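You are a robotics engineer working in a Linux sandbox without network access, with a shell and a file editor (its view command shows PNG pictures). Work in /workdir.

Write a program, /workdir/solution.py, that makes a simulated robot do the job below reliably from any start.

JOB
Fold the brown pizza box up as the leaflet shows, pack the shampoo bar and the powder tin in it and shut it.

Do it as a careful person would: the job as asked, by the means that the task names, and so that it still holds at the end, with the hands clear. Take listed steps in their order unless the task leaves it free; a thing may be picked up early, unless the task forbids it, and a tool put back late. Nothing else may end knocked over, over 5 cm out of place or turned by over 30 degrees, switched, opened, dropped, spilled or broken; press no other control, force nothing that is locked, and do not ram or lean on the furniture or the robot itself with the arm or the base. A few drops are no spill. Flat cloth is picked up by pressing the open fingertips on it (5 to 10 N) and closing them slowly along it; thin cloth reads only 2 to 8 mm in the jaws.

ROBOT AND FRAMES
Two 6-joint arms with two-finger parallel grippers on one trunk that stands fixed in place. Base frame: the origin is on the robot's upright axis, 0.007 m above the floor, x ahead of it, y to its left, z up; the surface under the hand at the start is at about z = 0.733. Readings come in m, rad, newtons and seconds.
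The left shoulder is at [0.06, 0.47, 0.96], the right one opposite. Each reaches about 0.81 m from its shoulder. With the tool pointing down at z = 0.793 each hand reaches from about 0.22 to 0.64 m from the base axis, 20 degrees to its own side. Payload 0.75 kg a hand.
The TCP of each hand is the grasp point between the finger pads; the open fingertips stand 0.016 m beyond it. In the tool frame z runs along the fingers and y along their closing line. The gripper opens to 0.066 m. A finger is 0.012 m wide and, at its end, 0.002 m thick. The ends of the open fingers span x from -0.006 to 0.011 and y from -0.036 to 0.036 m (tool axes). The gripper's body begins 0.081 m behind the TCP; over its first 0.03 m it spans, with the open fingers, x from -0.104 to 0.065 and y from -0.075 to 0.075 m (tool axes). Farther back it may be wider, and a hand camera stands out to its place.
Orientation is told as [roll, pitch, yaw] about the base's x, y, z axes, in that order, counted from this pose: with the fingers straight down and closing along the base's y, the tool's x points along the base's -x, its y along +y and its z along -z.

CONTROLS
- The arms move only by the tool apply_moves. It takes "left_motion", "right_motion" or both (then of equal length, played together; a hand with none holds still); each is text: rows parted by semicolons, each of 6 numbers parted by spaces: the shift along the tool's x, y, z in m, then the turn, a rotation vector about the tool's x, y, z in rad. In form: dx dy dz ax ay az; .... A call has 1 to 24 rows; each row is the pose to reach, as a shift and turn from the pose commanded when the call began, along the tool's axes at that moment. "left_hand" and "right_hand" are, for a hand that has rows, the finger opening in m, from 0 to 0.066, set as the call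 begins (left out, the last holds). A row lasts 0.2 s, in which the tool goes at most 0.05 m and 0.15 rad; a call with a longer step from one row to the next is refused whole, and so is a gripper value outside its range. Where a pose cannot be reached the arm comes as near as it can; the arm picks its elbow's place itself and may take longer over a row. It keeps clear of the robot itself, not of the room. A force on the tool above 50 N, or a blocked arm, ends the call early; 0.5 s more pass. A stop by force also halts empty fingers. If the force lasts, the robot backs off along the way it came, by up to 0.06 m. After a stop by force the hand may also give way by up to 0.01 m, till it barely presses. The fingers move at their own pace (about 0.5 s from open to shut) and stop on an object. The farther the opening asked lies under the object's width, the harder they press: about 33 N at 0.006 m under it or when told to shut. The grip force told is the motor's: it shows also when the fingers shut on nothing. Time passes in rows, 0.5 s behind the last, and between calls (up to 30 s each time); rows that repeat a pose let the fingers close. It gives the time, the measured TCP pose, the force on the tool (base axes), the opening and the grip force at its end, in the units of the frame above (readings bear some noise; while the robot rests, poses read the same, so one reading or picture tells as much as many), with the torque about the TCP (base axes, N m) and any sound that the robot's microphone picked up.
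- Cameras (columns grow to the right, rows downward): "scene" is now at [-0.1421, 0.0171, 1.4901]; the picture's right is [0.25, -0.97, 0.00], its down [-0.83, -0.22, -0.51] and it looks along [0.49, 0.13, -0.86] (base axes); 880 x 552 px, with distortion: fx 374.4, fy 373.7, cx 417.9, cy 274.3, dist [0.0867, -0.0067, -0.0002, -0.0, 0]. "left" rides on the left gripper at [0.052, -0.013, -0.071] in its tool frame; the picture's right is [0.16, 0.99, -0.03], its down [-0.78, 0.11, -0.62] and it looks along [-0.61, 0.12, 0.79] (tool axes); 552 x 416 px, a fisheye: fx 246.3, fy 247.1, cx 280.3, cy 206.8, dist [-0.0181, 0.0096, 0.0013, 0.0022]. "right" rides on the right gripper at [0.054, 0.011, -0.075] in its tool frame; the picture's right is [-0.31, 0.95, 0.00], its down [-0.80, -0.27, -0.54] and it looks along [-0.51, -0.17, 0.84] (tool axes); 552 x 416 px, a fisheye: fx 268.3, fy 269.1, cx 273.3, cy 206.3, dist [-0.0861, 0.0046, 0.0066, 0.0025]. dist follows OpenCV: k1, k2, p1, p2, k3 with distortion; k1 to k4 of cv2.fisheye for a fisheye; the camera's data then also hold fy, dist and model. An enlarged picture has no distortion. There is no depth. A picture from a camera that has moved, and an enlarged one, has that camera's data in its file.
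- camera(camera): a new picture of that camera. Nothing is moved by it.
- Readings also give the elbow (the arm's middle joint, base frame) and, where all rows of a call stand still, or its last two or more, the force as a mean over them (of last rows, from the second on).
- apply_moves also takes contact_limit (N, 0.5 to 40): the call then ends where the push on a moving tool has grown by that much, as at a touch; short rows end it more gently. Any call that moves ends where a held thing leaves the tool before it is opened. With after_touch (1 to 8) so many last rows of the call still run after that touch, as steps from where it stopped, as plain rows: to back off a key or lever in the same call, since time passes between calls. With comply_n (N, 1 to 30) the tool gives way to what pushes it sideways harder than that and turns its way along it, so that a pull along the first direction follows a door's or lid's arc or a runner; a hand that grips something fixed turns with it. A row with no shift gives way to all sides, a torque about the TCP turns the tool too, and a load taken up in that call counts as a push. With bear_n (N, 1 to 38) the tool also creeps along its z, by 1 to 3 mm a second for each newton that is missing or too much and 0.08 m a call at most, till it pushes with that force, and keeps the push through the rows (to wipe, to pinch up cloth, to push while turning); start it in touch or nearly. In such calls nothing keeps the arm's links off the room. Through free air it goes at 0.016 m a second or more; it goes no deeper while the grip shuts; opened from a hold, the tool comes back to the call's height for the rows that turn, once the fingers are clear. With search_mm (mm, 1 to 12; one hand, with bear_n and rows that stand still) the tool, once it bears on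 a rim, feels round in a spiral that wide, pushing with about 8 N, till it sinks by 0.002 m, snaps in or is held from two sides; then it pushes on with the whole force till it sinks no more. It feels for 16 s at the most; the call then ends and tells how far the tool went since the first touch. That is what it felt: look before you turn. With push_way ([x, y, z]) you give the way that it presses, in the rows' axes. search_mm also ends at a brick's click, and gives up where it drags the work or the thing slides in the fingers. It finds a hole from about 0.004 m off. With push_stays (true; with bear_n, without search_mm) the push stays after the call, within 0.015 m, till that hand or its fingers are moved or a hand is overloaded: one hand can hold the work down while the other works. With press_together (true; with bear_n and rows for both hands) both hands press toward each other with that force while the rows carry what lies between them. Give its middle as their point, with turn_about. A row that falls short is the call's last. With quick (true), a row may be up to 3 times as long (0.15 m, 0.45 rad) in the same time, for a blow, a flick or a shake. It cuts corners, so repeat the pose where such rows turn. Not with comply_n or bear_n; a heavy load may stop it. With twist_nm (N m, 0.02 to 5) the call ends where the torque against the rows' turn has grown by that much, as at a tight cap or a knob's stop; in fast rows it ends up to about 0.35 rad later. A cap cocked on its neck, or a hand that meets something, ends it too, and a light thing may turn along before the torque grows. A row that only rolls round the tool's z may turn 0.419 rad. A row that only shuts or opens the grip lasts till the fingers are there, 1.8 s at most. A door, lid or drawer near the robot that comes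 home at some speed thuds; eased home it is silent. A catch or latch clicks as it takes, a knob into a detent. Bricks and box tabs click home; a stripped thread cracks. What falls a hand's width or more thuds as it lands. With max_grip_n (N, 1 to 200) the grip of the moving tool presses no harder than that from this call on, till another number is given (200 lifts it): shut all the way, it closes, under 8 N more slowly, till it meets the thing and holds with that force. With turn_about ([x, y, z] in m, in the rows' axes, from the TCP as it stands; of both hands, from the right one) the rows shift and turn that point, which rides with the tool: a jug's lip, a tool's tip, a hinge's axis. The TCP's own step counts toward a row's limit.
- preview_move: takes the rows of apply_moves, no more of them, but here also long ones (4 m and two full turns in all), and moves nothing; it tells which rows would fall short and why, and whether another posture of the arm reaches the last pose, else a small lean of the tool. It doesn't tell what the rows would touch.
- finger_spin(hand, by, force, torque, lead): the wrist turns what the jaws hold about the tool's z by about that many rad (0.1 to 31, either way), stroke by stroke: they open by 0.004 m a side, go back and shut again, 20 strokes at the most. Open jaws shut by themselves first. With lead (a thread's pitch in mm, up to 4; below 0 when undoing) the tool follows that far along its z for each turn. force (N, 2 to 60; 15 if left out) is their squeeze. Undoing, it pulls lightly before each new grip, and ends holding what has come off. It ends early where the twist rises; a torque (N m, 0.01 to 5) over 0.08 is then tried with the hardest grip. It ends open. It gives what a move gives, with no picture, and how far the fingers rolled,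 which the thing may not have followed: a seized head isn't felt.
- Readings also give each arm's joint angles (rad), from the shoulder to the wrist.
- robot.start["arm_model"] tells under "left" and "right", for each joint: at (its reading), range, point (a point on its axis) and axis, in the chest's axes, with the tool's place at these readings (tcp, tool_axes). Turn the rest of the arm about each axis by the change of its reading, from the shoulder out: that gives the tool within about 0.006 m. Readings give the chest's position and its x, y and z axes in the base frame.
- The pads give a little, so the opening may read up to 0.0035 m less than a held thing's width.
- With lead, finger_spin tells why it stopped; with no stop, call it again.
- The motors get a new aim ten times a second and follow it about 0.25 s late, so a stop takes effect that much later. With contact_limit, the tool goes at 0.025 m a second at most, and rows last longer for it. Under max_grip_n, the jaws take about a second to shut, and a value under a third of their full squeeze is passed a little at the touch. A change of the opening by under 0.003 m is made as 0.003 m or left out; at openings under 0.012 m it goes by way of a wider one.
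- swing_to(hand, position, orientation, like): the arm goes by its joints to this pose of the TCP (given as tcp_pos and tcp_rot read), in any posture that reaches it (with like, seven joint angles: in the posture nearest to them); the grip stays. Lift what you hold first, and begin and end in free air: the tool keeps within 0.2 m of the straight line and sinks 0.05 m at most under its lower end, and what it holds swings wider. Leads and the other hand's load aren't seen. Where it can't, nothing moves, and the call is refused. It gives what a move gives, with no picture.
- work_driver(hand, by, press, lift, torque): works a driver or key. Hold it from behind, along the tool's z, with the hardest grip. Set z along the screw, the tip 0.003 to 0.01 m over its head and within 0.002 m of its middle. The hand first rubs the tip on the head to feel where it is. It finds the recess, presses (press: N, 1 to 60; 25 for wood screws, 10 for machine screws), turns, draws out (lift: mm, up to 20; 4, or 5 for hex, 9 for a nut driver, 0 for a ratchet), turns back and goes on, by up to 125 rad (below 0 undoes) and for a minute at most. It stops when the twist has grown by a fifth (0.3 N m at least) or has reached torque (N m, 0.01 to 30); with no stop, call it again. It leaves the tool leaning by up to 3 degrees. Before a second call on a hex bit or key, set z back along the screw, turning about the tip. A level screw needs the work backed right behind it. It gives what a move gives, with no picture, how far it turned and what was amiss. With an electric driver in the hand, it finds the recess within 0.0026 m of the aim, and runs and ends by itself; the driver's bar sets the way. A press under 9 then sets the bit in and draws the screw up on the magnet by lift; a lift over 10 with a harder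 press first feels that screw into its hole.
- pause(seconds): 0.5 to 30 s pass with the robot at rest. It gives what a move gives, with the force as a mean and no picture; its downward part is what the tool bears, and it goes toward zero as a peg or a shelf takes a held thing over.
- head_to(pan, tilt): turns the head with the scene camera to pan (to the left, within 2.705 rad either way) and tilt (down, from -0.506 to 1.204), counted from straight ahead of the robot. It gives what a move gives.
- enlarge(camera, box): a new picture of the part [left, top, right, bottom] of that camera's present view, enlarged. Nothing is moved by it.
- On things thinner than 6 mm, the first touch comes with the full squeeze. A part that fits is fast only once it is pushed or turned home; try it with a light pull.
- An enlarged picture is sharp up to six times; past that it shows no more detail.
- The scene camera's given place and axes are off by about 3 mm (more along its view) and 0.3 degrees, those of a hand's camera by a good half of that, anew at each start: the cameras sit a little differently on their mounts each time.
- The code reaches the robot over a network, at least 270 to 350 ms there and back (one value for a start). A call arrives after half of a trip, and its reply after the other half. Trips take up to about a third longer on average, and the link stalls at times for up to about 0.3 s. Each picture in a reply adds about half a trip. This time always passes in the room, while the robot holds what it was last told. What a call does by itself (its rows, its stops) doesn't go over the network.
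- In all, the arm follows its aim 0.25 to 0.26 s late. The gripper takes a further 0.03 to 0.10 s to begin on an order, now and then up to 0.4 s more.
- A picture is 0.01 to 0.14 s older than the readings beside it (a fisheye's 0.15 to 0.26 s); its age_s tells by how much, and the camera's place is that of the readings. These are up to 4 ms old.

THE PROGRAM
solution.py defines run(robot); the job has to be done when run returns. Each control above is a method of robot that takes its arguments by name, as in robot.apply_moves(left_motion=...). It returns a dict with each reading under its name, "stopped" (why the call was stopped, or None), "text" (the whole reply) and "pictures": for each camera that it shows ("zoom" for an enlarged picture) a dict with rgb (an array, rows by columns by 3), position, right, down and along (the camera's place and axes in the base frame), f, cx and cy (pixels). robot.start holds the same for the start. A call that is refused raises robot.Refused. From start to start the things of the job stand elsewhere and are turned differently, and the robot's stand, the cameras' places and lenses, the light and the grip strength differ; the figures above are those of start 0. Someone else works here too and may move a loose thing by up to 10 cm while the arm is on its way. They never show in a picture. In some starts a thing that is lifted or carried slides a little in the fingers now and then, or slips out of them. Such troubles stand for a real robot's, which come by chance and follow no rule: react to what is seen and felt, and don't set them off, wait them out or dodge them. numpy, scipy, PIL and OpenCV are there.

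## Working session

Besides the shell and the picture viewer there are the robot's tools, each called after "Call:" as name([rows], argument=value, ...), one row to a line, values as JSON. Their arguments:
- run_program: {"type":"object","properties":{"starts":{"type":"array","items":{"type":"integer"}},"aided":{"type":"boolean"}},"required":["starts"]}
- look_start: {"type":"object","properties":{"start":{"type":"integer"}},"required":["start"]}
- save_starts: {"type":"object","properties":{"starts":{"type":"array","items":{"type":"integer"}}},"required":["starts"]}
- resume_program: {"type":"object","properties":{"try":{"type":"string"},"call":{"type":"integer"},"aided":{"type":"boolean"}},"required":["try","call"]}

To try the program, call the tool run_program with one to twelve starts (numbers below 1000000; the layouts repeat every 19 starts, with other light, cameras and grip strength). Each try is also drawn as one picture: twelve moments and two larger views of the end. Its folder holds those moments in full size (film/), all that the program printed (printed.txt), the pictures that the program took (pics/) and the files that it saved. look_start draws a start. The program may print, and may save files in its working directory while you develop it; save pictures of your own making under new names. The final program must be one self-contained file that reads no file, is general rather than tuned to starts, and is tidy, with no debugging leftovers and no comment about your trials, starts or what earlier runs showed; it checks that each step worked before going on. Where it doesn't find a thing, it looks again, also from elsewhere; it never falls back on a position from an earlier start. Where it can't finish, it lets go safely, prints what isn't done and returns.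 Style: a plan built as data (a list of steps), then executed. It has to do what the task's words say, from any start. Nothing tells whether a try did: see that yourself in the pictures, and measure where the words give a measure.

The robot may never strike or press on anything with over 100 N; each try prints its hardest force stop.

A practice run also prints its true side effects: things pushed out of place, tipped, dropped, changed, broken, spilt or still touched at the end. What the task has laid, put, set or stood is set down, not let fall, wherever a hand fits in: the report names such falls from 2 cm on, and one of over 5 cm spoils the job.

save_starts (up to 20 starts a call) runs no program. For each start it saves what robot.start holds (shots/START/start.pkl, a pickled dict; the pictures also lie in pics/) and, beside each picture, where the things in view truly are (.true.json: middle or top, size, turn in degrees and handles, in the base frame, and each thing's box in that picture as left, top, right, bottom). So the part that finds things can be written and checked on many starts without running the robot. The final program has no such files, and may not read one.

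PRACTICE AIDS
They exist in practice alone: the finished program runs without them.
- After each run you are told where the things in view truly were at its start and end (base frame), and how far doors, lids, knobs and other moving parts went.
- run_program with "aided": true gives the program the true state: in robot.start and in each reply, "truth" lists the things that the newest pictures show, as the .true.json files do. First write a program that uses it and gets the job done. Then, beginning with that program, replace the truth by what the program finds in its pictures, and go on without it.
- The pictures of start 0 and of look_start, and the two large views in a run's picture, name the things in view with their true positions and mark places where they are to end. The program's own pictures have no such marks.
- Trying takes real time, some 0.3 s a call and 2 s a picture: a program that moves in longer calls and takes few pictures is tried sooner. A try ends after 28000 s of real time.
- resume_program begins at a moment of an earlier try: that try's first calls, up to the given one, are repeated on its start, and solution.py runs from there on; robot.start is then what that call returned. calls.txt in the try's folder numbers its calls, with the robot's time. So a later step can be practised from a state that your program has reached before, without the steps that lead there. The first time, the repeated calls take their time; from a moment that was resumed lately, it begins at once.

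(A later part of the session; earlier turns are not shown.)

```bash
cd /workdir && cat src/50_job.py src/90_plan.py
```

```text
# ---------------------------------------------------------------------- looking and calibrating

BENCH = np.array([420, -50, 742.])
HEAD_POSES = ((0, 0.95), (-0.4, 0.85), (0.4, 0.85))
GOOD_LIKENESS = 0.6
OVER_WALLS = 80
KEPT_BEND = 0.62
ARM_PLAY = np.repeat([0.5, 0.12], 3)

Sighting = namedtuple('Sighting', 'arm joints hand scale')


class Job:
    """The robot and what is known of the work."""

    def __init__(self, robot):
        self.link = Link(robot)
        self.arms = self.left, self.right = self.link.left, self.link.right
        self.head_poses = itertools.cycle(HEAD_POSES)
        self.scene_fix, self.calibrated = np.eye(4), False
        self.box = self.overview = self.clutter = self.goal = None
        self.bends = {}

    def level(self, height):
        return self.box.place[2, 3] + height

    def lifted(self, place, height=OVER_WALLS):
        return shifted(place, max(0, self.level(height) - place[2, 3]) * Z)

    def expect(self, angles):
        self.box = self.box.folded(angles)

    def overbend(self, crease, usual):
        """How far to bend a crease so that it rests upright, going by how it sprang back before."""
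        if crease in self.bends and self.box.angles[crease] > 70:
            usual = self.bends[crease] + (90 - self.box.angles[crease]) / KEPT_BEND
        self.bends[crease] = min(usual, 174)
        return self.bends[crease]

    def view(self, picture, fix):
        axes = np.stack([picture[key] for key in ('right', 'down', 'along')], axis=1)
        place = pose(np.array(picture['position']) * 1000, Rotation.from_matrix(axes).as_matrix())
        hands = [(arm.tip, hand_blocks(arm.opening) + [[[-3]], [[3]]]) for arm in self.arms]
        return View(picture['rgb'], fix @ place, picture, [PLATE, *hands])

    def picture(self, camera):
        return self.link.call('camera', camera=camera)['pictures'][camera]

    def hand_view(self, arm):
        return self.view(self.picture(arm.name), arm.tip @ arm.mount @ inverse(arm.reading))

    def survey(self):
        self.overview = self.view(self.picture('scene'), self.scene_fix)
        return self.overview

    def close_up(self, points, margin=14):
        """An enlarged picture of the scene that takes in the given points."""
        pixels, size = self.overview.project(points), self.overview.size
        low, high = pixels.min(axis=0) - margin, pixels.max(axis=0) + margin
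        half = np.clip(max((high - low) / size), 1 / 6, 1) * size / 2
        middle = np.clip((low + high) / 2, half, size - half)
        frame = [int(edge) for edge in (*(middle - half), *(middle + half))]
        reply = self.link.call('enlarge', camera='scene', box=frame)
        return self.view(reply['pictures']['zoom'], self.scene_fix)

    def box_view(self):
        return self.close_up(self.box.edge_points(slice(None), EDGE_POINT))

    def seek(self, turns):
        """Finds the box roughly, wherever on the bench it is."""
        middle = np.r_[BENCH[:2], self.box.place[2, 3]]
        plan = self.survey().from_above(middle, (400, 800), 4)
        box = searched(self.box, plan, turns)
        self.box = fitted(searched(box, plan, (-2, 0, 2)), self.overview, reaches=(5, 3, 2))

    def look(self, ranges=None):
        """Measures where the box stands, and the given creases within their ranges of angles."""
        ranges = ranges or {}
        for _ in range(3):
            view = self.box_view()
            box = fitted(self.box, view)
            for crease, limits in ranges.items():
                box = scanned(box, view, crease, *limits)
            box = fitted(box, view, SLIDING, list(ranges), (6, 3))
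            if likeness(box, view) > GOOD_LIKENESS:
                self.box = box
                return box
            self.seek(range(-48, 49, 4))
        raise Trouble('the box is not to be made out')

    def look_at_lid(self, ranges=None):
        wall, lid = self.box.angles['back wall'], self.box.angles['lid']
        return self.look({'back wall': (wall - 20, wall + 15), 'lid': (lid - 4, lid + 4),
                          **(ranges or {})})


def find_blank(job):
    pan, tilt = next(job.head_poses)
    job.link.call('head_to', pan=pan, tilt=tilt)
    for arm in job.arms:
        arm.settle()
        arm.park()
    job.box = Box(pose(BENCH))
    job.seek(range(-180, 180, 4))
    job.look()


def certainty(blank, view, hand):
    """A matrix that scales an error of the hand's pose by how surely its camera would show it."""
    edges = visible_edges(blank, view)
    points = carry(inverse(hand), blank.edge_points(edges.chosen, edges.flat))
    slopes = edges.weights * np.array([
        np.sum((view.project(carry(hand @ nudge(step), points)) - edges.pixels) * edges.normals, 1)
        for step in np.eye(6)])
    doubt = np.linalg.inv(slopes @ slopes.T + 1e-4 * np.eye(6)) + np.diag(ARM_PLAY ** 2)
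    return np.linalg.cholesky(np.linalg.inv(doubt)).T


def viewpoints(job, arm, count=8):
    """Poses from which the hand's camera sees the blank well, in very different postures."""
    camera = job.view(job.link.robot.start['pictures'][arm.name], inverse(arm.first_reading))
    choices = []
    for x, y, height, forward, outward, spin in np.random.default_rng(0).uniform(
            (320, -330, 70, -25, -5, -160), (410, 150, 190, 10, 45, 160), (1000, 6)):
        place = pose((x, y, job.box.place[2, 3] + height),
                     upright(forward, -arm.sense * outward, spin))
        if arm.leeway(place) > 0.25 and len(choices) < 300:
            view = camera.moved(place @ camera.place, [PLATE, (place, hand_blocks(WIDE_OPEN))])
            choices.append((np.linalg.det(certainty(job.box, view, place)), arm.joints_for(place)))
    if len(choices) < 4 * count:
        raise Trouble(f'the {arm.name} hand has no good view of the blank')
    choices.sort(key=lambda choice: -choice[0])
    postures = np.array([joints for _, joints in choices[:len(choices) // 4]])
    chosen = [postures[0]]
    while len(chosen) < count:
        apart = np.linalg.norm((postures[:, None] - chosen) * (2, 2, 2, 2, 2, 1), axis=2)
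        chosen.append(postures[apart.min(axis=1).argmax()])
    return [arm.pose_at(joints) for joints in sorted(chosen, key=lambda joints: joints[5])]


def solve_offsets(job, sightings, blank):
    """Fits the arms' joint offsets, their cameras' mounts and the blank's pose to the sightings.

    Returns the blank's pose and by how many standard errors each sighting disagrees.
    """
    spread = np.r_[np.tile(np.repeat([0.02, 0.05, 1.5, 0.2], 3), 2), 15, 15, 10, 1]

    def adopt(numbers):
        numbers = numbers * spread
        for arm, own in zip(job.arms, numbers[:24].reshape(2, 12)):
            arm.offsets, arm.mount = own[:6], nudge(own[6:])
        return blank @ pose(numbers[24:27], turn(numbers[27] * Z))

    def misses(numbers):
        place = adopt(numbers)
        return np.concatenate([
            scale @ difference(place @ hand, arm.pose_at(joints + arm.offsets) @ arm.mount)
            for arm, joints, hand, scale in sightings] + [numbers])

    result = least_squares(misses, np.zeros(28), loss='soft_l1', f_scale=2, max_nfev=20)
    return adopt(result.x), np.sqrt(np.mean(result.fun[:-28].reshape(-1, 6) ** 2, axis=1))


def calibrate(job):
    """Uses the flat blank as a target to bring both arms and the scene camera into agreement."""
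    before = blank = job.look()
    sightings, misses = [], [np.inf]
    for arm in (job.right, job.left):
        for place in viewpoints(job, arm):
            arm.travel(place, place, place, grip=WIDE_OPEN)
            view, hand = job.hand_view(arm), arm.tip @ arm.mount
            guesses = blank, searched(blank, view, (-4, 0, 4), FLOATING)
            seen = max((fitted(guess, view, FLOATING, (), (24, 16, 10, 6, 3, 2))
                        for guess in guesses), key=lambda box: support(box, view))
            if support(seen, view) > 20 and likeness(seen, view) > GOOD_LIKENESS:
                sightings.append(Sighting(arm, arm.joints_for(arm.reading),
                                          inverse(seen.place) @ hand, certainty(seen, view, hand)))
                found, misses = solve_offsets(job, sightings, before.place)
                blank = blank.moved(found)
        arm.park()
    view = job.box_view()
    drift = np.abs(difference(before.place, fitted(before, view).place)).max()
    fewest = min(sum(sighting.arm is arm for sighting in sightings) for arm in job.arms)
    job.calibrated = drift < 1 and fewest >= 5 and np.median(misses) < 3
    if job.calibrated:
        apparent = fitted(before, view, FLOATING, (), (8, 4, 3, 2))
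        job.scene_fix = blank.place @ inverse(apparent.place) @ job.scene_fix
        job.box = blank
        job.survey()


# ------------------------------------------------------------------------------------- the plan

Step = namedtuple('Step', 'name action arguments check tries')


def blank_found(job):
    return job.box is not None


def calibrated(job):
    return job.calibrated


def at_stand(job):
    miss = difference(job.goal, job.look().place)
    return np.linalg.norm(miss[:2]) < 12 and abs(miss[5]) < 4


def folded_to(crease, low, high, widest=115):
    """A check that a crease rests within some angles."""
    def check(job):
        look = job.look_at_lid if job.box.angles['back wall'] > 0 else job.look
        return low <= look({crease: (0, widest)}).angles[crease] <= high
    return check


def tabs_home(job):
    return job.link.clicks >= 2


PLAN = [
    Step('find the flat box', find_blank, (), blank_found, 3),
    Step('calibrate on it', calibrate, (), calibrated, 3),
    Step('slide it within reach', slide_blank, (), at_stand, 4),
    *(step for side in SIDES for step in (
        Step(f'raise the {side} side', raise_side, (side,), folded_to(f'{side} side', 52, 105), 3),
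        Step(f'crease the {side} side', crease_side, (side,),
             folded_to(f'{side} side', 82, 105), 3))),
    *(Step(f'fold the {side} {end} ear in', fold_ear, (side, end),
           folded_to(f'{side} {end} ear', 72, 110), 3)
      for side, end in (('far', 'back'), ('near', 'back'), ('near', 'front'), ('far', 'front'))),
    Step('curl the front edge', curl_front, (), folded_to('roll', 1.2, 30, 20), 3),
    Step('roll the front wall over the ears', roll_front, (), folded_to('roll', 40, 70, 70), 3),
    Step('lock its tabs', lock_front, (), tabs_home, 1),
    Step('raise the back wall', raise_back_wall, (), folded_to('back wall', 22, 70, 70), 2),
    Step('fold the near wing', fold_lid_panel, ('near wing', (-104, -228), -10, (90, 90)),
         folded_to('near wing', 45, 100), 3),
    Step('crease the near wing', crease_wing, ('near',), folded_to('near wing', 83, 105), 3),
    Step('fold the far wing', fold_lid_panel, ('far wing', (104, -228), 17, (65, 65)),
         folded_to('far wing', 45, 100), 3),
    Step('crease the far wing', crease_wing, ('far',), folded_to('far wing', 83, 105), 3),
    Step('fold the flap', fold_lid_panel, ('flap', (0, -286), 0, (None, 20)),
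         folded_to('flap', 45, 90), 3),
    Step('crease the lid', crease_lid, (), folded_to('lid', 15, 70, 70), 2),
    Step('shut the lid', shut_lid, (), folded_to('lid', 85, 100, 100), 1),
]


def let_go(job):
    """Opens both hands and draws them back from whatever they touch."""
    for arm in job.arms:
        try:
            arm.move(grip=min(arm.opening + 25, WIDE_OPEN), push=NO_PUSH, rows=4)
            if job.box is not None and arm.aim[2, 3] < job.level(250):
                arm.move(shifted(arm.aim @ pose(-55 * Z), 10 * Z), stride=12)
                arm.travel(job.lifted(arm.aim, 130))
            arm.park()
        except Trouble as trouble:
            print(f'The {arm.name} hand could not draw back: {trouble}.')


def perform(job, step):
    for _ in range(step.tries):
        try:
            step.action(job, *step.arguments)
            if step.check(job):
                return True
            print(f'Trying to {step.name}: the check did not pass.')
        except Trouble as trouble:
            print(f'Trying to {step.name}: {trouble}.')
            let_go(job)
    return False


def run(robot):
    job = Job(robot)
    for index, step in enumerate(PLAN):
        if not perform(job, step):
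            let_go(job)
            print('Not done:', '; '.join(later.name for later in PLAN[index:]) + '.')
            return
    print('The box is folded, packed and shut.')
```

```bash
cd /workdir && cat src/60_fold.py; cat dry.sh; cat dev/t2.py
```

```text
# ------------------------------------------------------------------------------ room to work in
# A stand is where on the bench the box is best worked on: its x, y and heading, how much of a
# departure from each matters alike, and how far the work reaches toward the box's own +y.

Stand = namedtuple('Stand', 'best tolerance front')
FLAT_STAND = Stand((390, -185, 3), (12, 45, 9), 220)
ROLLING_STAND = Stand((380, -170, 3), (15, 25, 7), 110)
PACKING_STAND = Stand((372, -100, 3), (10, 30, 6), 110)


def clutter(job):
    """Points (x, y) on the outlines of all else that is on the bench, and of the bench itself."""
    middle, reach, grain = np.array([440, -180, job.box.place[2, 3]]), np.array([201, 480, 0]), 3
    view = job.close_up(middle + reach * [(-1, -1, 0), (-1, 1, 0), (1, 0, 0)], margin=4)
    light = np.log(view.from_above(middle, reach[:2], grain).rgb.mean(axis=2) + 15)
    sharp = np.abs(blurred(light, 0.8) - blurred(light, 1.8)) > 0.02
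    _, labels, stats, _ = cv2.connectedComponentsWithStats(
        cv2.morphologyEx(np.uint8(sharp), cv2.MORPH_CLOSE, np.ones((3, 3))))
    cells = np.argwhere(sharp & (stats[labels, cv2.CC_STAT_AREA] > 150))
    points = middle - reach + grain * np.c_[cells, np.zeros(len(cells))]
    own = cKDTree(job.box.edge_points(slice(None), EDGE_POINT)).query(points)[0] < 14
    return points[~own & np.isinf(job.box.first_hit(view.eye, points))
                  & view.shows(points - 14 * X), :2]


def stand_place(job, stand):
    """The pose nearest to a stand at which the box and the hands keep clear of the clutter."""
    room = half_planes(np.array([(-135, stand.front), (125, stand.front), (160, stand.front - 60),
                                 (160, -340), (-60, -340), (-135, -130)]))
    trials = []
    for steps in itertools.product(np.arange(-1.5, 2.1, 0.5), np.arange(-5, 1.1, 0.25),
                                   np.arange(-2.5, 2.6, 0.5)):
        x, y, angle = stand.best + np.multiply(stand.tolerance, steps)
        place = pose((x, y, job.box.place[2, 3]), turn(angle * Z))
        depths = (room[2] - (job.clutter - (x, y)) @ place[:2, :2] @ room[:2]).min(axis=1)
        trials.append(((depths.max(initial=0) / 5) ** 2 + np.dot(steps, steps), place))
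    return min(trials, key=lambda trial: trial[0])[1]


def pin(job, arm, point, axes, force, opening=WIDE_OPEN):
    """Holds the box down by setting both fingertips on one of its points."""
    place = job.box.at(point, axes)
    arm.hop(shifted(place, 25 * Z), job.level(OVER_WALLS), opening)
    place = job.look().at(point, axes)
    arm.move(shifted(place, 25 * Z), shifted(place, 8 * Z), place, stride=8)
    arm.move(push=-force * Z, rows=4)


def unpin(job, arm):
    arm.move(push=NO_PUSH, rows=3)
    arm.move(shifted(arm.aim, 6 * Z), job.lifted(arm.aim), stride=15, rows=2)


def slide_blank(job):
    """Slides the blank to where both hands reach it, under two fingertips."""
    job.look()
    job.clutter = clutter(job)
    job.goal = stand_place(job, FLAT_STAND)
    pin(job, job.right, (0, -40, CARD), upright(0, 0, 90), 9)
    job.right.move(job.goal @ inverse(job.box.place) @ job.right.aim, stride=8, swivel=1.7)
    job.box = job.box.moved(job.goal)
    unpin(job, job.right)


# ------------------------------------------------------------------------------ sides and ears

def astride(box, panel, out, height, lean, opening):
    """The pose of jaws across a crease of the flat box, from the place of their inner fingertip.

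    That tip is `out` beyond the crease; the hand leans outward by `lean`.
    """
    point, axis = CREASES[panel]
    outward, tilt = np.cross(Z, axis), turn(-lean * axis)
    inner = outward * (point @ outward + out) + height * Z
    return box.at(inner + tilt @ outward * opening / 2, tilt @ upright(0, 0, 90 * abs(axis[1])))


def pry(job, panel, length, gap):
    """Bends a lying panel a little further up; tells whether the jaws have shut on its faces.

    One fingertip pins the card just inside the crease while the other bites the free edge and
    rocks upward. The crease keeps some of the bend.
    """
    arm, box = job.right, job.box
    angle = box.angles[PANELS[panel].crease]
    bite, force, lean, rock = ((16, 26, 3, 25) if angle < 4 else (12, 16, 0, 45) if angle < 20 else
                               (10, 10, 0, 45) if angle < 30 else (16, 8, 0, 45))
    span = gap + length * cos(angle)
    wide = np.clip(span + 10, 20, WIDE_OPEN)
    arm.move(astride(box, panel, -gap - 2, 12, lean, wide), grip=wide, rows=2)
    arm.move(astride(box, panel, -gap - 2, CARD, lean, wide), stride=3)
    arm.move(push=-force * Z, rows=3)
    arm.move(astride(box, panel, -gap - 2, CARD, lean, span + 2 if angle < 30 else span / 2),
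             grip=0, squeeze=bite, rows=6)
    span = arm.opening
    if span < 12:
        return True
    arm.move(*(astride(box, panel, -gap, CARD, lean - by, span) for by in np.linspace(0, rock, 24)))
    if arm.opening < 12 and angle > 20:
        return True
    wide = min(span + 10, WIDE_OPEN)
    arm.move(astride(box, panel, -gap, CARD + 1.5, lean - rock + 9, wide),
             grip=wide, push=NO_PUSH, rows=4)
    arm.move(astride(box, panel, -gap, 15, 0, wide), rows=4)
    return False


def raise_side(job, side):
    """Pries a side off the table until it can be gripped, and bends it past upright."""
    arm, panel = job.right, f'{side} side'
    arm.hop(astride(job.box, panel, -6, 60, 0, 60), job.level(OVER_WALLS), WIDE_OPEN)
    for _ in range(9):
        angle = job.box.angles[panel]
        job.look({panel: (max(0, angle - 6), angle + 22)})
        if pry(job, panel, WALL, 4):
            break
    else:
        raise Trouble('it does not come off the table')
    job.expect({panel: 90})
    box = job.look({panel: (0, 120)})
    arm.move(astride(box, panel, -1.5, 4, 0, CARD), push=-5 * Z, grip=0, rows=4)
    arm.move(astride(box, panel, -3, 4, -48, CARD), swivel=3)
    arm.move(astride(box, panel, -1.5, 5, 5, CARD), push=NO_PUSH, swivel=4.5)
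    arm.move(astride(box, panel, -15, 8, 0, 44), grip=44, rows=3)
    arm.move(job.lifted(arm.aim))
    job.expect({panel: 70})


def crease_side(job, side):
    """Bends a side so far over the base that it springs back to upright."""
    arm, panel, inside = job.right, f'{side} side', 38
    arm.hop(astride(job.box, panel, -33, 70, 0, WIDE_OPEN), job.level(OVER_WALLS), WIDE_OPEN)
    box = job.look()
    top = job.overbend(panel, 162)
    arm.move(*(astride(box, panel, -33, height, 0, WIDE_OPEN) for height in (70, 12)), stride=15)
    arm.move(astride(box, panel, -inside, CARD, -3, WIDE_OPEN), push=-20 * Z, rows=5)
    for angle in np.linspace(76, top, 9):
        lean = np.interp(angle, (76, 97, 138), (3, 16, 47))
        out, up = turn((angle - lean) * Z)[:2, :2] @ (WALL, -1.5) + turn(-lean * Z)[:2, :2] @ (
            inside, -1.5)
        opening = max(out - 0.087 * up,
                      (inside * sin(angle) + 1.5 * cos(angle) + 1.5) / sin(angle - lean))
        arm.move(astride(box, panel, -inside, CARD, -lean, opening), grip=opening - 2.5, rows=3)
    arm.move(astride(box, panel, -inside, CARD, -45, WIDE_OPEN), grip=WIDE_OPEN, rows=4)
    arm.move(astride(box, panel, -inside, CARD, -15, WIDE_OPEN), push=-3 * Z)
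    arm.move(*(astride(box, panel, -33, height, 0, WIDE_OPEN) for height in (12, OVER_WALLS)),
             push=NO_PUSH)
    job.expect({panel: 90})


def hold_blank(job):
    """The left hand holds the blank down by the panel that will be the inner wall."""
    if not job.left.push.any():
        pin(job, job.left, (-10, 160, CARD), job.box.place[:3, :3].T @ leaning(103, 41), 22, 52)


def fold_ear(job, side, end):
    """Grips an ear from above and turns it so far in that it springs back to a right angle."""
    arm, panel, across, along = job.right, f'{side} {end} ear', SIDES[side], ENDS[end]

    def grasp(angle, height=28):
        point = (across * (HALF_WIDTH - 42 * sin(angle)), along * (EAR_CREASE + 42 * cos(angle)))
        return job.box.at((*point, height), upright(0, 0, across * along * (angle - 90)))

    hold_blank(job)
    start = job.box.angles[panel]
    arm.hop(grasp(start, 72), job.level(OVER_WALLS), 44)
    job.look()
    top = job.overbend(panel, 155)
    arm.move(grasp(start, 72), grasp(start), stride=15)
    arm.move(grip=0, squeeze=12, rows=6)
    arm.move(*map(grasp, np.linspace(start, top, 24)), swivel=7.5)
    arm.move(*map(grasp, np.linspace(top, 92, 11)), swivel=7.5)
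    arm.move(grip=30, rows=3)
    arm.move(grasp(92, OVER_WALLS))
    job.expect({panel: 85})


# ------------------------------------------------------------------------ front and back walls

def on_inner_wall(wall, roll, reach):
    """A point on the outside of the inner wall, near its near end and `reach` from its crease."""
    frame = Box(np.eye(4)).folded({'front wall': wall, 'roll': roll}).frames()['inner wall']
    return carry(frame, (-50, ROLL_CREASE + reach, -CARD / 2))


def curl_front(job):
    """Leaves the blank's front edge standing a little off the table."""
    if job.left.push.any():
        unpin(job, job.left)
    job.left.park()
    job.right.hop(astride(job.box, 'inner wall', -4, 30, 0, 58), job.level(OVER_WALLS), 58)
    job.look()
    pry(job, 'inner wall', FRONT_EDGE - ROLL_CREASE, 2)
    job.right.move(job.lifted(job.right.aim))
    job.expect({'roll': 3})


def roll_front(job):
    """The left hand scoops the front wall up and rolls it over the ears; the right holds."""
    left, right, opening = job.left, job.right, 34
    axes = leaning(112, 42, 90)

    def scoop(point, place=None):
        place = job.box.place if place is None else place
        return pose(carry(place, point) - axes[:, 1] * opening / 2, axes)

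    left.hop(scoop((-50, 200, 40)), job.level(OVER_WALLS), opening)
    pin(job, right, (0, -5, CARD), upright(0, -20, 90), 15, 50)
    job.look()
    left.move(scoop((-50, 194, 40)), scoop((-50, 192, 8)))
    left.move(scoop((-50, 188, 1)), push=-2 * Z, rows=3)
    left.move(scoop((-50, 164, 1)), stride=4)
    left.move(scoop(on_inner_wall(15, 9, 32)), push=NO_PUSH, stride=6)
    left.move(*(scoop(on_inner_wall(*stage)) for stage in ((28, 11, 30), (45, 11, 26))), stride=8)

    start, goal = job.box.place, stand_place(job, ROLLING_STAND)
    places = [start @ nudge(difference(start, goal) * share) for share in (0.4, 0.75, 1)]
    job.link.play(Stroke(left, [scoop(on_inner_wall(wall, 11, 26), place)
                                for wall, place in zip((58, 70, 82), places)]),
                  Stroke(right, [place @ inverse(start) @ right.aim for place in places]),
                  stride=7, swivel=1.7)
    job.box = job.box.moved(goal).folded({'front wall': 80, 'roll': 11})
    box = job.look({'front wall': (0, 92), 'roll': (0, 30)})
    if box.angles['front wall'] < 50:
        raise Trouble('the finger did not get under the front edge')
    for roll in (14, 30, 45):
        left.move(scoop(on_inner_wall(90, roll, 28)), stride=5,
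                  push=box.way((0, -cos(2 * roll), -sin(2 * roll))) * min(3, roll / 9))
    left.move(scoop((-50, 44, 46)), push=-3 * Z, rows=4)
    job.expect({'front wall': 90, 'roll': 53, 'far front ear': 90, 'near front ear': 90,
                'far side': 90, 'near side': 90})


def lock_front(job):
    """The right hand squeezes the rolled wall together and presses its tabs into their slots."""
    left, right = job.left, job.right

    def clamp(y, height):
        return job.box.at((45, y, height), upright(10, 0, 0))

    unpin(job, right)
    right.hop(job.box.at((45, 10, OVER_WALLS), upright(10, -10, 0)), job.level(OVER_WALLS), 40)
    job.look({'roll': (35, 70)})
    right.move(clamp(65, 72))
    right.move(clamp(65, 30), stride=7)
    left.move(shifted(left.aim, 30 * Z), push=NO_PUSH, stride=10)
    left.travel(shifted(left.aim, (-40, 120, 40)))
    left.park()
    right.move(clamp(66, 16), grip=30, rows=4)
    right.move(clamp(66, 7), push=-3 * Z, rows=4)
    right.move(clamp(70, 7), grip=0, push=NO_PUSH, rows=4)
    right.move(clamp(72, 8), grip=0, rows=4)
    job.expect({'roll': 90})
    for _ in range(3):
        right.move(clamp(73, 26), grip=16, push=NO_PUSH, rows=3)
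        right.move(grip=0, squeeze=10, rows=5)
        right.move(clamp(73, 16), push=-12 * Z, rows=6)
        if job.link.clicks >= 2:
            break
    right.move(grip=40, push=NO_PUSH, rows=3)
    right.move(job.lifted(right.aim))


def raise_back_wall(job):
    """Holding the front wall, moves the box to its last stand and tips it up onto its back wall."""
    arm, grasp = job.right, pose((0, 73, 18), upright(0, 0, 0))
    arm.hop(job.lifted(job.box.place @ grasp), job.level(OVER_WALLS), 44)
    box = job.look()
    arm.move(job.lifted(box.place @ grasp), box.place @ grasp, stride=15)
    arm.move(grip=0, rows=5)
    goal = stand_place(job, PACKING_STAND)
    arm.move(goal @ grasp, stride=10, swivel=2)
    tipped = [goal @ swung((0, -HALF_LENGTH, CARD / 2), angle * X) @ grasp
              for angle in range(0, 93, 4)]
    arm.move(*tipped)
    arm.move(*tipped[::-1])
    arm.move(grip=44, rows=3)
    arm.move(job.lifted(arm.aim))
    job.box = box.moved(goal).folded({'back wall': 42})


# -------------------------------------------------------------------------------------- the lid

def brace(job):
    """The left hand holds the box down by the top of its front wall."""
    if not job.left.push.any():
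        pin(job, job.left, (0, 66, 51), upright(0, 50, -90), 18)


def behind_lid(job, target, opening):
    """Brings the right hand round the raised lid to a pose behind it."""
    arm, box = job.right, job.box
    if carry(inverse(box.place), arm.aim[:3, 3])[1] > -140 or arm.aim[2, 3] > job.level(250):
        arm.travel(job.lifted(arm.aim, 250), box.at((-40, -320, 250), upright(0, -40, 0)))
    edge = carry(inverse(box.place) @ box.frames()['lid'], (0, FLAP_CREASE - 45, 0))[1] - 35
    ends = [shifted(place, box.way(Y) * min(0, edge - carry(inverse(box.place), place[:3, 3])[1]))
            for place in (arm.aim, target)]
    arm.travel(*ends, target, grip=opening)
    arm.settle()


def with_axes(place, other):
    return pose(place[:3, 3], other[:3, :3])


def fold_lid_panel(job, panel, point, slant, lifts):
    """Grips a wing or the flap by its faces and bends it over, with the lid at the given lifts."""
    arm, back = job.right, np.array([sin(slant), -cos(slant), 0])

    def grasp(lift, angle, short=0):
        frame = job.box.folded({'back wall': lift, panel: angle}).frames()[panel]
        return frame @ pose(np.r_[point, 0] + short * back, pointing(-back, Z))

    def sweep(start, end, count):
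        arm.move(*(grasp(*stage) for stage in np.linspace(start, end, count)), swivel=7.5)

    brace(job)
    rest, start = job.box.angles['back wall'], job.box.angles[panel]
    low = max(rest, 38)
    behind_lid(job, with_axes(grasp(rest, start, 55), grasp(low, start)), 50)
    rest = job.look_at_lid().angles['back wall']
    arm.move(*(with_axes(grasp(rest, start, short), grasp(low, start)) for short in (55, 0)),
             stride=15)
    arm.move(grasp(low, start), grip=0, squeeze=15, rows=7)
    sweep((low, start), (lifts[0] or low, start), 10)
    sweep((lifts[0] or low, start), (lifts[1], 119), 22)
    sweep((lifts[1], 119), (rest + 3, 61), 14)
    arm.move(grip=34, rows=3)
    arm.move(grasp(rest + 3, 61, 60 if panel == 'flap' else 110))
    job.expect({panel: 59})


def crease_wing(job, side):
    """Takes a half-raised wing from edge to edge and bends it until it stays at a right angle."""
    arm, panel, outward = job.right, f'{side} wing', SIDES[side] * X

    def grasp(lift, angle, short=0):
        frame = job.box.folded({'back wall': lift, panel: angle}).frames()[panel]
        return frame @ pose(96 * outward + (0, -215 - short, 1.5),
                            pointing((0, cos(19), sin(19)), outward))

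    def sweep(start, end, count):
        arm.move(*(grasp(*stage) for stage in np.linspace(start, end, count)))

    brace(job)
    rest, start = job.box.angles['back wall'], job.box.angles[panel]
    behind_lid(job, with_axes(grasp(rest, start, 105), grasp(max(rest, 42), start)), WIDE_OPEN)
    rest = job.look_at_lid().angles['back wall']
    top = job.overbend(panel, 162)
    arm.move(*(with_axes(grasp(rest, start, short), arm.aim) for short in (105, 0)), stride=15)
    arm.move(grasp(rest + 8, start), grip=50, rows=3)
    arm.move(grip=0, squeeze=12, rows=6)
    if not 34 < arm.opening < 47:
        raise Trouble('the wing is not between the fingers')
    sweep((rest + 8, start), (70, start), 6)
    sweep((70, start), (70, top), 24)
    sweep((70, top), (rest + 8, 95), 20)
    arm.move(grip=WIDE_OPEN, rows=3)
    arm.move(grasp(rest + 4, 95, 110))
    job.expect({panel: 90})


def lid_frames(box, swing, flap=0):
    """The panels' frames with the lid swung by an angle from lying flat: 180 is shut."""
    wall = min(swing, 90)
    return box.folded({'back wall': wall, 'lid': swing - wall, 'flap': flap}).frames()


def crease_lid(job):
    """Pushes the lid over from behind, after which it stands about upright."""
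    arm = job.right

    def push(swing, short=0):
        off = CARD / 2 + np.interp(swing, (60, 100, 180), (5, 3, 1)) + short
        point = carry(lid_frames(job.box, swing)['lid'], (0, LID_CREASE - 95, -off))
        return pose(point, job.box.way(upright(0, -np.interp(swing, (50, 180), (80, 10)), 90)))

    brace(job)
    start = job.box.angles['back wall'] + job.box.angles['lid']
    behind_lid(job, push(start, 14), 60)
    job.look_at_lid()
    arm.move(*map(push, np.linspace(start - 2, 152, 24)))
    arm.move(*map(push, np.linspace(152, 70, 17)))
    job.expect({'back wall': 45, 'lid': 40})


def shut_lid(job):
    """The right hand brings back wall and lid over; the left tucks the flap in and presses."""
    left, right = job.left, job.right

    def straddle(swing, short=0):
        behind = job.box.at((0, -80, 35))[:3, 3]
        line = carry(lid_frames(job.box, swing)['lid'],
                     np.linspace((0, LID_CREASE - 20, -2.5), (0, LID_CREASE - 70, -2.5), 200))
        on_lid = line[np.abs(np.linalg.norm(line - behind, axis=1) - 60).argmin()]
        axes = pointing(np.cross(on_lid - behind, job.box.way(X)), on_lid - behind)
        return pose((behind + on_lid) / 2 - short * job.box.way(Y), axes)

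    def front(y, height):
        return job.box.at((0, y, height), upright(0, 55, -90))

    def tuck(swing, flap):
        point = carry(lid_frames(job.box, swing, flap)['flap'], (0, FLAP_CREASE - 20, -3.5))
        return with_axes(pose(point), front(0, 0))

    brace(job)
    right.travel(straddle(125, 80), grip=60)
    right.settle()
    job.look()
    right.move(straddle(125, 50), *map(straddle, np.linspace(125, 155, 8)), stride=8)
    left.move(push=NO_PUSH, rows=3)
    left.move(front(80, 58), front(120, 65), front(115, 120))
    job.expect({'back wall': 88, 'lid': 62})
    box = job.look({'lid': (50, 72), 'flap': (35, 80)})
    left.move(tuck(155, 25))
    left.move(*(tuck(155, flap) for flap in np.linspace(25, 108, 10)), push=box.way((0, -2.5, -1)))
    swings = np.linspace(155, 169, 10)
    job.link.play(Stroke(left, [tuck(swing, 108) for swing in swings]),
                  Stroke(right, [straddle(swing) for swing in swings], box.way((0, 3, -2))))
    left.move(front(90, 68), push=NO_PUSH, stride=6)
    right.move(push=-2 * Z)
    left.move(front(90, 100), front(50, 92))
    left.move(front(52, 54), stride=6)
    left.move(push=-8 * Z, rows=4)
    right.move(right.aim @ pose(-60 * Z), push=NO_PUSH)
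    job.link.call('pause', seconds=10)
    left.move(push=NO_PUSH, rows=3)
    left.move(front(55, 130), stride=8)
    for arm in job.arms:
        arm.park()
    job.expect({crease: 90 for crease in job.box.angles if crease})


python dev/dry2.py "(390,-185,3),(380,-170,3),(372,-100,3)" "(378,-320,-15),(365,-215,-7),(370,-215,-7),(646,-350,-21)" "(405,-185,20),(390,-160,15),(380,-100,12)"
import pickle,time
np.set_printoptions(precision=1,suppress=True,linewidth=200)
_f=open('log.txt','w')
def log(*a): print(*a,file=_f,flush=True)
TR={}; VIEWS=[]; NP=[0]
_call=Link.call
def call(s,c,**k):
    r=_call(s,c,**k); NP[0]+=len(r.get('pictures') or {})
    for t in r.get('truth') or []: TR[t['name'].replace('brown pizza ','').replace('box ','')]=t
    return r
Link.call=call
_view=Job.view
def view(s,p,fix):
    v=_view(s,p,fix); VIEWS.append((NP[0],fix,v.screens)); return v
Job.view=view
_so=solve_offsets; SI=[]
def solve_offsets(job,si,blank):
    r=_so(job,si,blank); SI[:]=[[(a.name,j,s) for a,j,s in si],blank,r]; return r
def run(robot):
    job=Job(robot); t0=time.time()
    for t in robot.start.get('truth') or []: TR[t['name'].replace('brown pizza ','').replace('box ','')]=t
    find_blank(job); log('found',job.box.place[:3,3],TR['box']['centre'])
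    calibrate(job); log(job.calibrated,job.box.place[:3,3]-np.array(TR['box']['centre'])*1000+[0,0,1.5],round(heading(job.box.place[:,0]),1),TR['box']['yaw'],SI[2][1])
    for a in job.arms: log(a.name,a.offsets*1000,difference(np.eye(4),a.mount))
    z=job.box.place[2,3]
    job.close_up(np.array([(200,420,z),(200,-700,z),(700,0,z)]),0)
    job.close_up(np.array([TR['shampoo bar']['centre'],TR['powder tin']['centre']])*1000)
    for a in job.arms:
        for p,R in(((390,-150*a.sense,z+80),upright(0,0,90*a.sense)),((330,-50,z+80),upright(0,-40*a.sense,0))):
            a.travel(pose(p,R)); e=a.tip[:3,3]-p; a.settle(); log(a.name,e,a.trim*1000)
        a.park()
    log(job.link.reply['time_s'],time.time()-t0,time.process_time())
    pickle.dump((VIEWS,SI,TR,job.box.place),open('cal.pkl','wb'))
```

```bash
cd /workdir && cat dev/dry2.py; cat dev/vt.py; sh dry.sh 2>&1 | head -80
```

```text
exec(open('/workdir/dev/vt.py').read())
# kinematic dry run: python dev/dry2.py "flat x,y,yaw" "roll" "pack" [z]
class Fake:
    class Refused(Exception): pass
    start=pickle.load(open('/workdir/shots/4/start.pkl','rb'))
    def pause(s,**k): return {}
g=np.stack(np.meshgrid(*[np.linspace(0,1,4)]*3),-1).reshape(-1,3); BODY=np.concatenate([np.array(a)+(np.array(c)-a)*g for a,c in HAND_BODY])
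def gap(P,blocks): return np.linalg.norm(np.maximum(0,np.maximum(blocks[0]-P[:,None],P[:,None]-blocks[1])),axis=2).min()
def dry(stands,z=736,easel=None,steps=None):
    job=Job(Fake()); W={a:66 for a in job.arms}; M={}; P={s:pose((x,y,z),turn(a*Z)) for s,(x,y,a) in zip((FLAT_STAND,ROLLING_STAND,PACKING_STAND),stands)}; Q={}
    job.box=Box(P[FLAT_STAND]); job.look=lambda *a,**k:job.box; globals()['stand_place']=lambda j,s:P[s]; job.link.clicks=2
    def low(k,v):
        if v<M.get(k,(999,))[0]:
            f=sys._getframe()
            while f and f.f_code is not step.action.__code__: f=f.f_back
            M[k]=(v,f.f_lineno-f.f_code.co_firstlineno if f else 0)
    def play(*strokes,**k):
        for row in zip(*subdivided([[s.arm.aim,*s.path] for s in strokes],20,6)):
            N={a:a.aim for a in job.arms}; N.update({s.arm:T for s,T in zip(strokes,row)})
            for s in strokes:
                a=s.arm; T=N[a]; B=carry(T,BODY); n=a.name[0]; o=job.arms[a is job.left]
                low(n+'.reach',606-a.stretch(T)); low(n+'.table',B[:,2].min()-z+5); low(n+'.plate',gap(B,PLATE[1])); low('hands',gap(carry(inverse(N[o]),B),hand_blocks(W[o])))
                if easel is not None:
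                    E=carry(inverse(easel),B); low(n+'.easel',np.maximum(abs(E[:,1])-210,E[:,2]*cos(54)-E[:,0]*sin(54)).min())
        Link.play(job.link,*strokes,**k)
    job.link.play=play
    def send(arms,orders,options):
        for a,o in zip(arms,orders):
            for T in o:
                a.command=T; n=a.name[0]; q=a.joints_for(T); low(n+'.sing',np.degrees(q[4])); low(n+'.jump',50-np.degrees(abs(q-Q.get(a,q)).max())); Q[a]=q
                for j in range(6): low(f'{n}.q{j}',np.degrees(min(q[j]-JOINT_LOW[j],JOINT_HIGH[j]-q[j]))*2)
        for a in arms:
            T=a.pose_at(a.joints_for(a.command)+JOINT_SAG-a.lead)@inverse(TCP_TO_TIP); W[a]=options.get(a.name+'_hand',W[a]/1000)*1000; w=W[a]
            if w==0 and 'crease' in step.name: w=40
            if w==0 and 'curl' in step.name: w=48
            if w==0 and 'raise' in step.name and job.n<12: w=52
            job.n+=1; job.link.reply={**job.link.reply,a.name+'_tcp_pos':T[:3,3]/1000,a.name+'_tcp_rot':Rotation.from_matrix(T[:3,:3]@upright(0,0,0)).as_euler('xyz'),a.name+'_gripper_width':w/1000}
        return len(orders[0])
    job.link.send=send; step=PLAN[0]; job.n=0
    for a in job.arms: a.park()
    for step in PLAN[3:]:
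        if 'pack' in step.name: continue
        M.clear(); job.n=0
        try: step.action(job,*step.arguments)
        except Trouble as t: M[str(t)]=(0,0)
        bad=' '.join(f'{k}={round(v)}@{l}' for k,(v,l) in M.items() if v<14)
        if bad: print('  ',step.name,bad)
if __name__=='__main__':
    for a in sys.argv[1:]:
        v=eval(a); print(v); dry(v[:3],easel=pose((*v[3][:2],736),turn(v[3][2]*Z))@pose((-96,0,0)) if len(v)>3 else None)
import glob,json,pickle,time,sys
exec(''.join(open(f).read() for f in sorted(glob.glob('/workdir/src/*.py'))))
np.set_printoptions(precision=2,suppress=True,linewidth=200)
def mkview(m,corr=np.eye(4),screens=(PLATE,)):
    return View(m['rgb'],corr@pose(np.array(m['position'])*1000,Rotation.from_matrix(np.stack([m['right'],m['down'],m['along']],1)).as_matrix()),m,screens)
def loadpic(f):
    m=json.load(open(f[:-4]+'.json')); m['rgb']=cv2.imread(f)[...,::-1].copy(); return m
def draw(box,view,k=1,text=''):
    im=cv2.resize(np.uint8(np.clip(view.rgb[...,::-1],0,255)),None,fx=k,fy=k); e=visible_edges(box,view); a,_=agreement(box,view)
    for p,g in zip(e.pixels,a): cv2.circle(im,tuple(np.int32(((p+.5)*k-.5)*8)),12,(255,0,0) if g>.5 else (0,0,255),-1,cv2.LINE_AA,3)
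    cv2.putText(im,text,(4,18),0,.6,(0,255,0),2); return im
def sheet(ims,cols,w,name='/workdir/v/a.jpg'):
    ims=[cv2.resize(i,(w,int(i.shape[0]*w/i.shape[1])),interpolation=cv2.INTER_AREA) for i in ims]; h=max(i.shape[0] for i in ims)
    W=np.zeros((h*((len(ims)+cols-1)//cols),cols*w,3),np.uint8)
    for k,i in enumerate(ims): W[k//cols*h:k//cols*h+i.shape[0],k%cols*w:k%cols*w+w]=i
    cv2.imwrite(name,W)
((390, -185, 3), (380, -170, 3), (372, -100, 3))
   fold the near front ear in hands=0@15
   fold the far front ear in hands=0@10
   curl the front edge hands=14@3
   roll the front wall over the ears hands=0@9 l.sing=6@15
   lock its tabs hands=0@7 l.sing=9@13
   fold the near wing hands=0@11 r.reach=13@14 r.q5=11@20
((378, -320, -15), (365, -215, -7), (370, -215, -7), (646, -350, -21))
   raise the near side r.plate=8@7
   fold the far back ear in l.reach=13@8 l.q1=-13@8
   fold the near front ear in hands=0@13
   fold the far front ear in hands=0@10
   curl the front edge l.reach=13@3 l.q1=-10@3
   roll the front wall over the ears hands=0@9 l.q1=10@16
   lock its tabs hands=3@7 l.sing=11@13
   fold the near wing hands=0@11 l.q1=9@11 r.plate=8@16 r.q5=10@20
   crease the near wing r.plate=11@17
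   fold the far wing r.easel=11@14
   crease the far wing r.easel=14@17
   crease the lid r.q5=9@11
   shut the lid l.q1=9@37
((405, -185, 20), (390, -160, 15), (380, -100, 12))
   raise the far side r.sing=12@14
   crease the far side r.sing=12@14
   crease the near side r.q1=10@14
   fold the far back ear in l.sing=12@8
   fold the near front ear in hands=0@15
   fold the far front ear in hands=0@10
   curl the front edge hands=7@3 l.sing=13@3
   roll the front wall over the ears hands=0@9 l.sing=2@15
   lock its tabs hands=0@7 l.sing=9@13
   fold the near wing hands=0@11
   fold the far wing r.reach=10@14 r.q1=12@14
```

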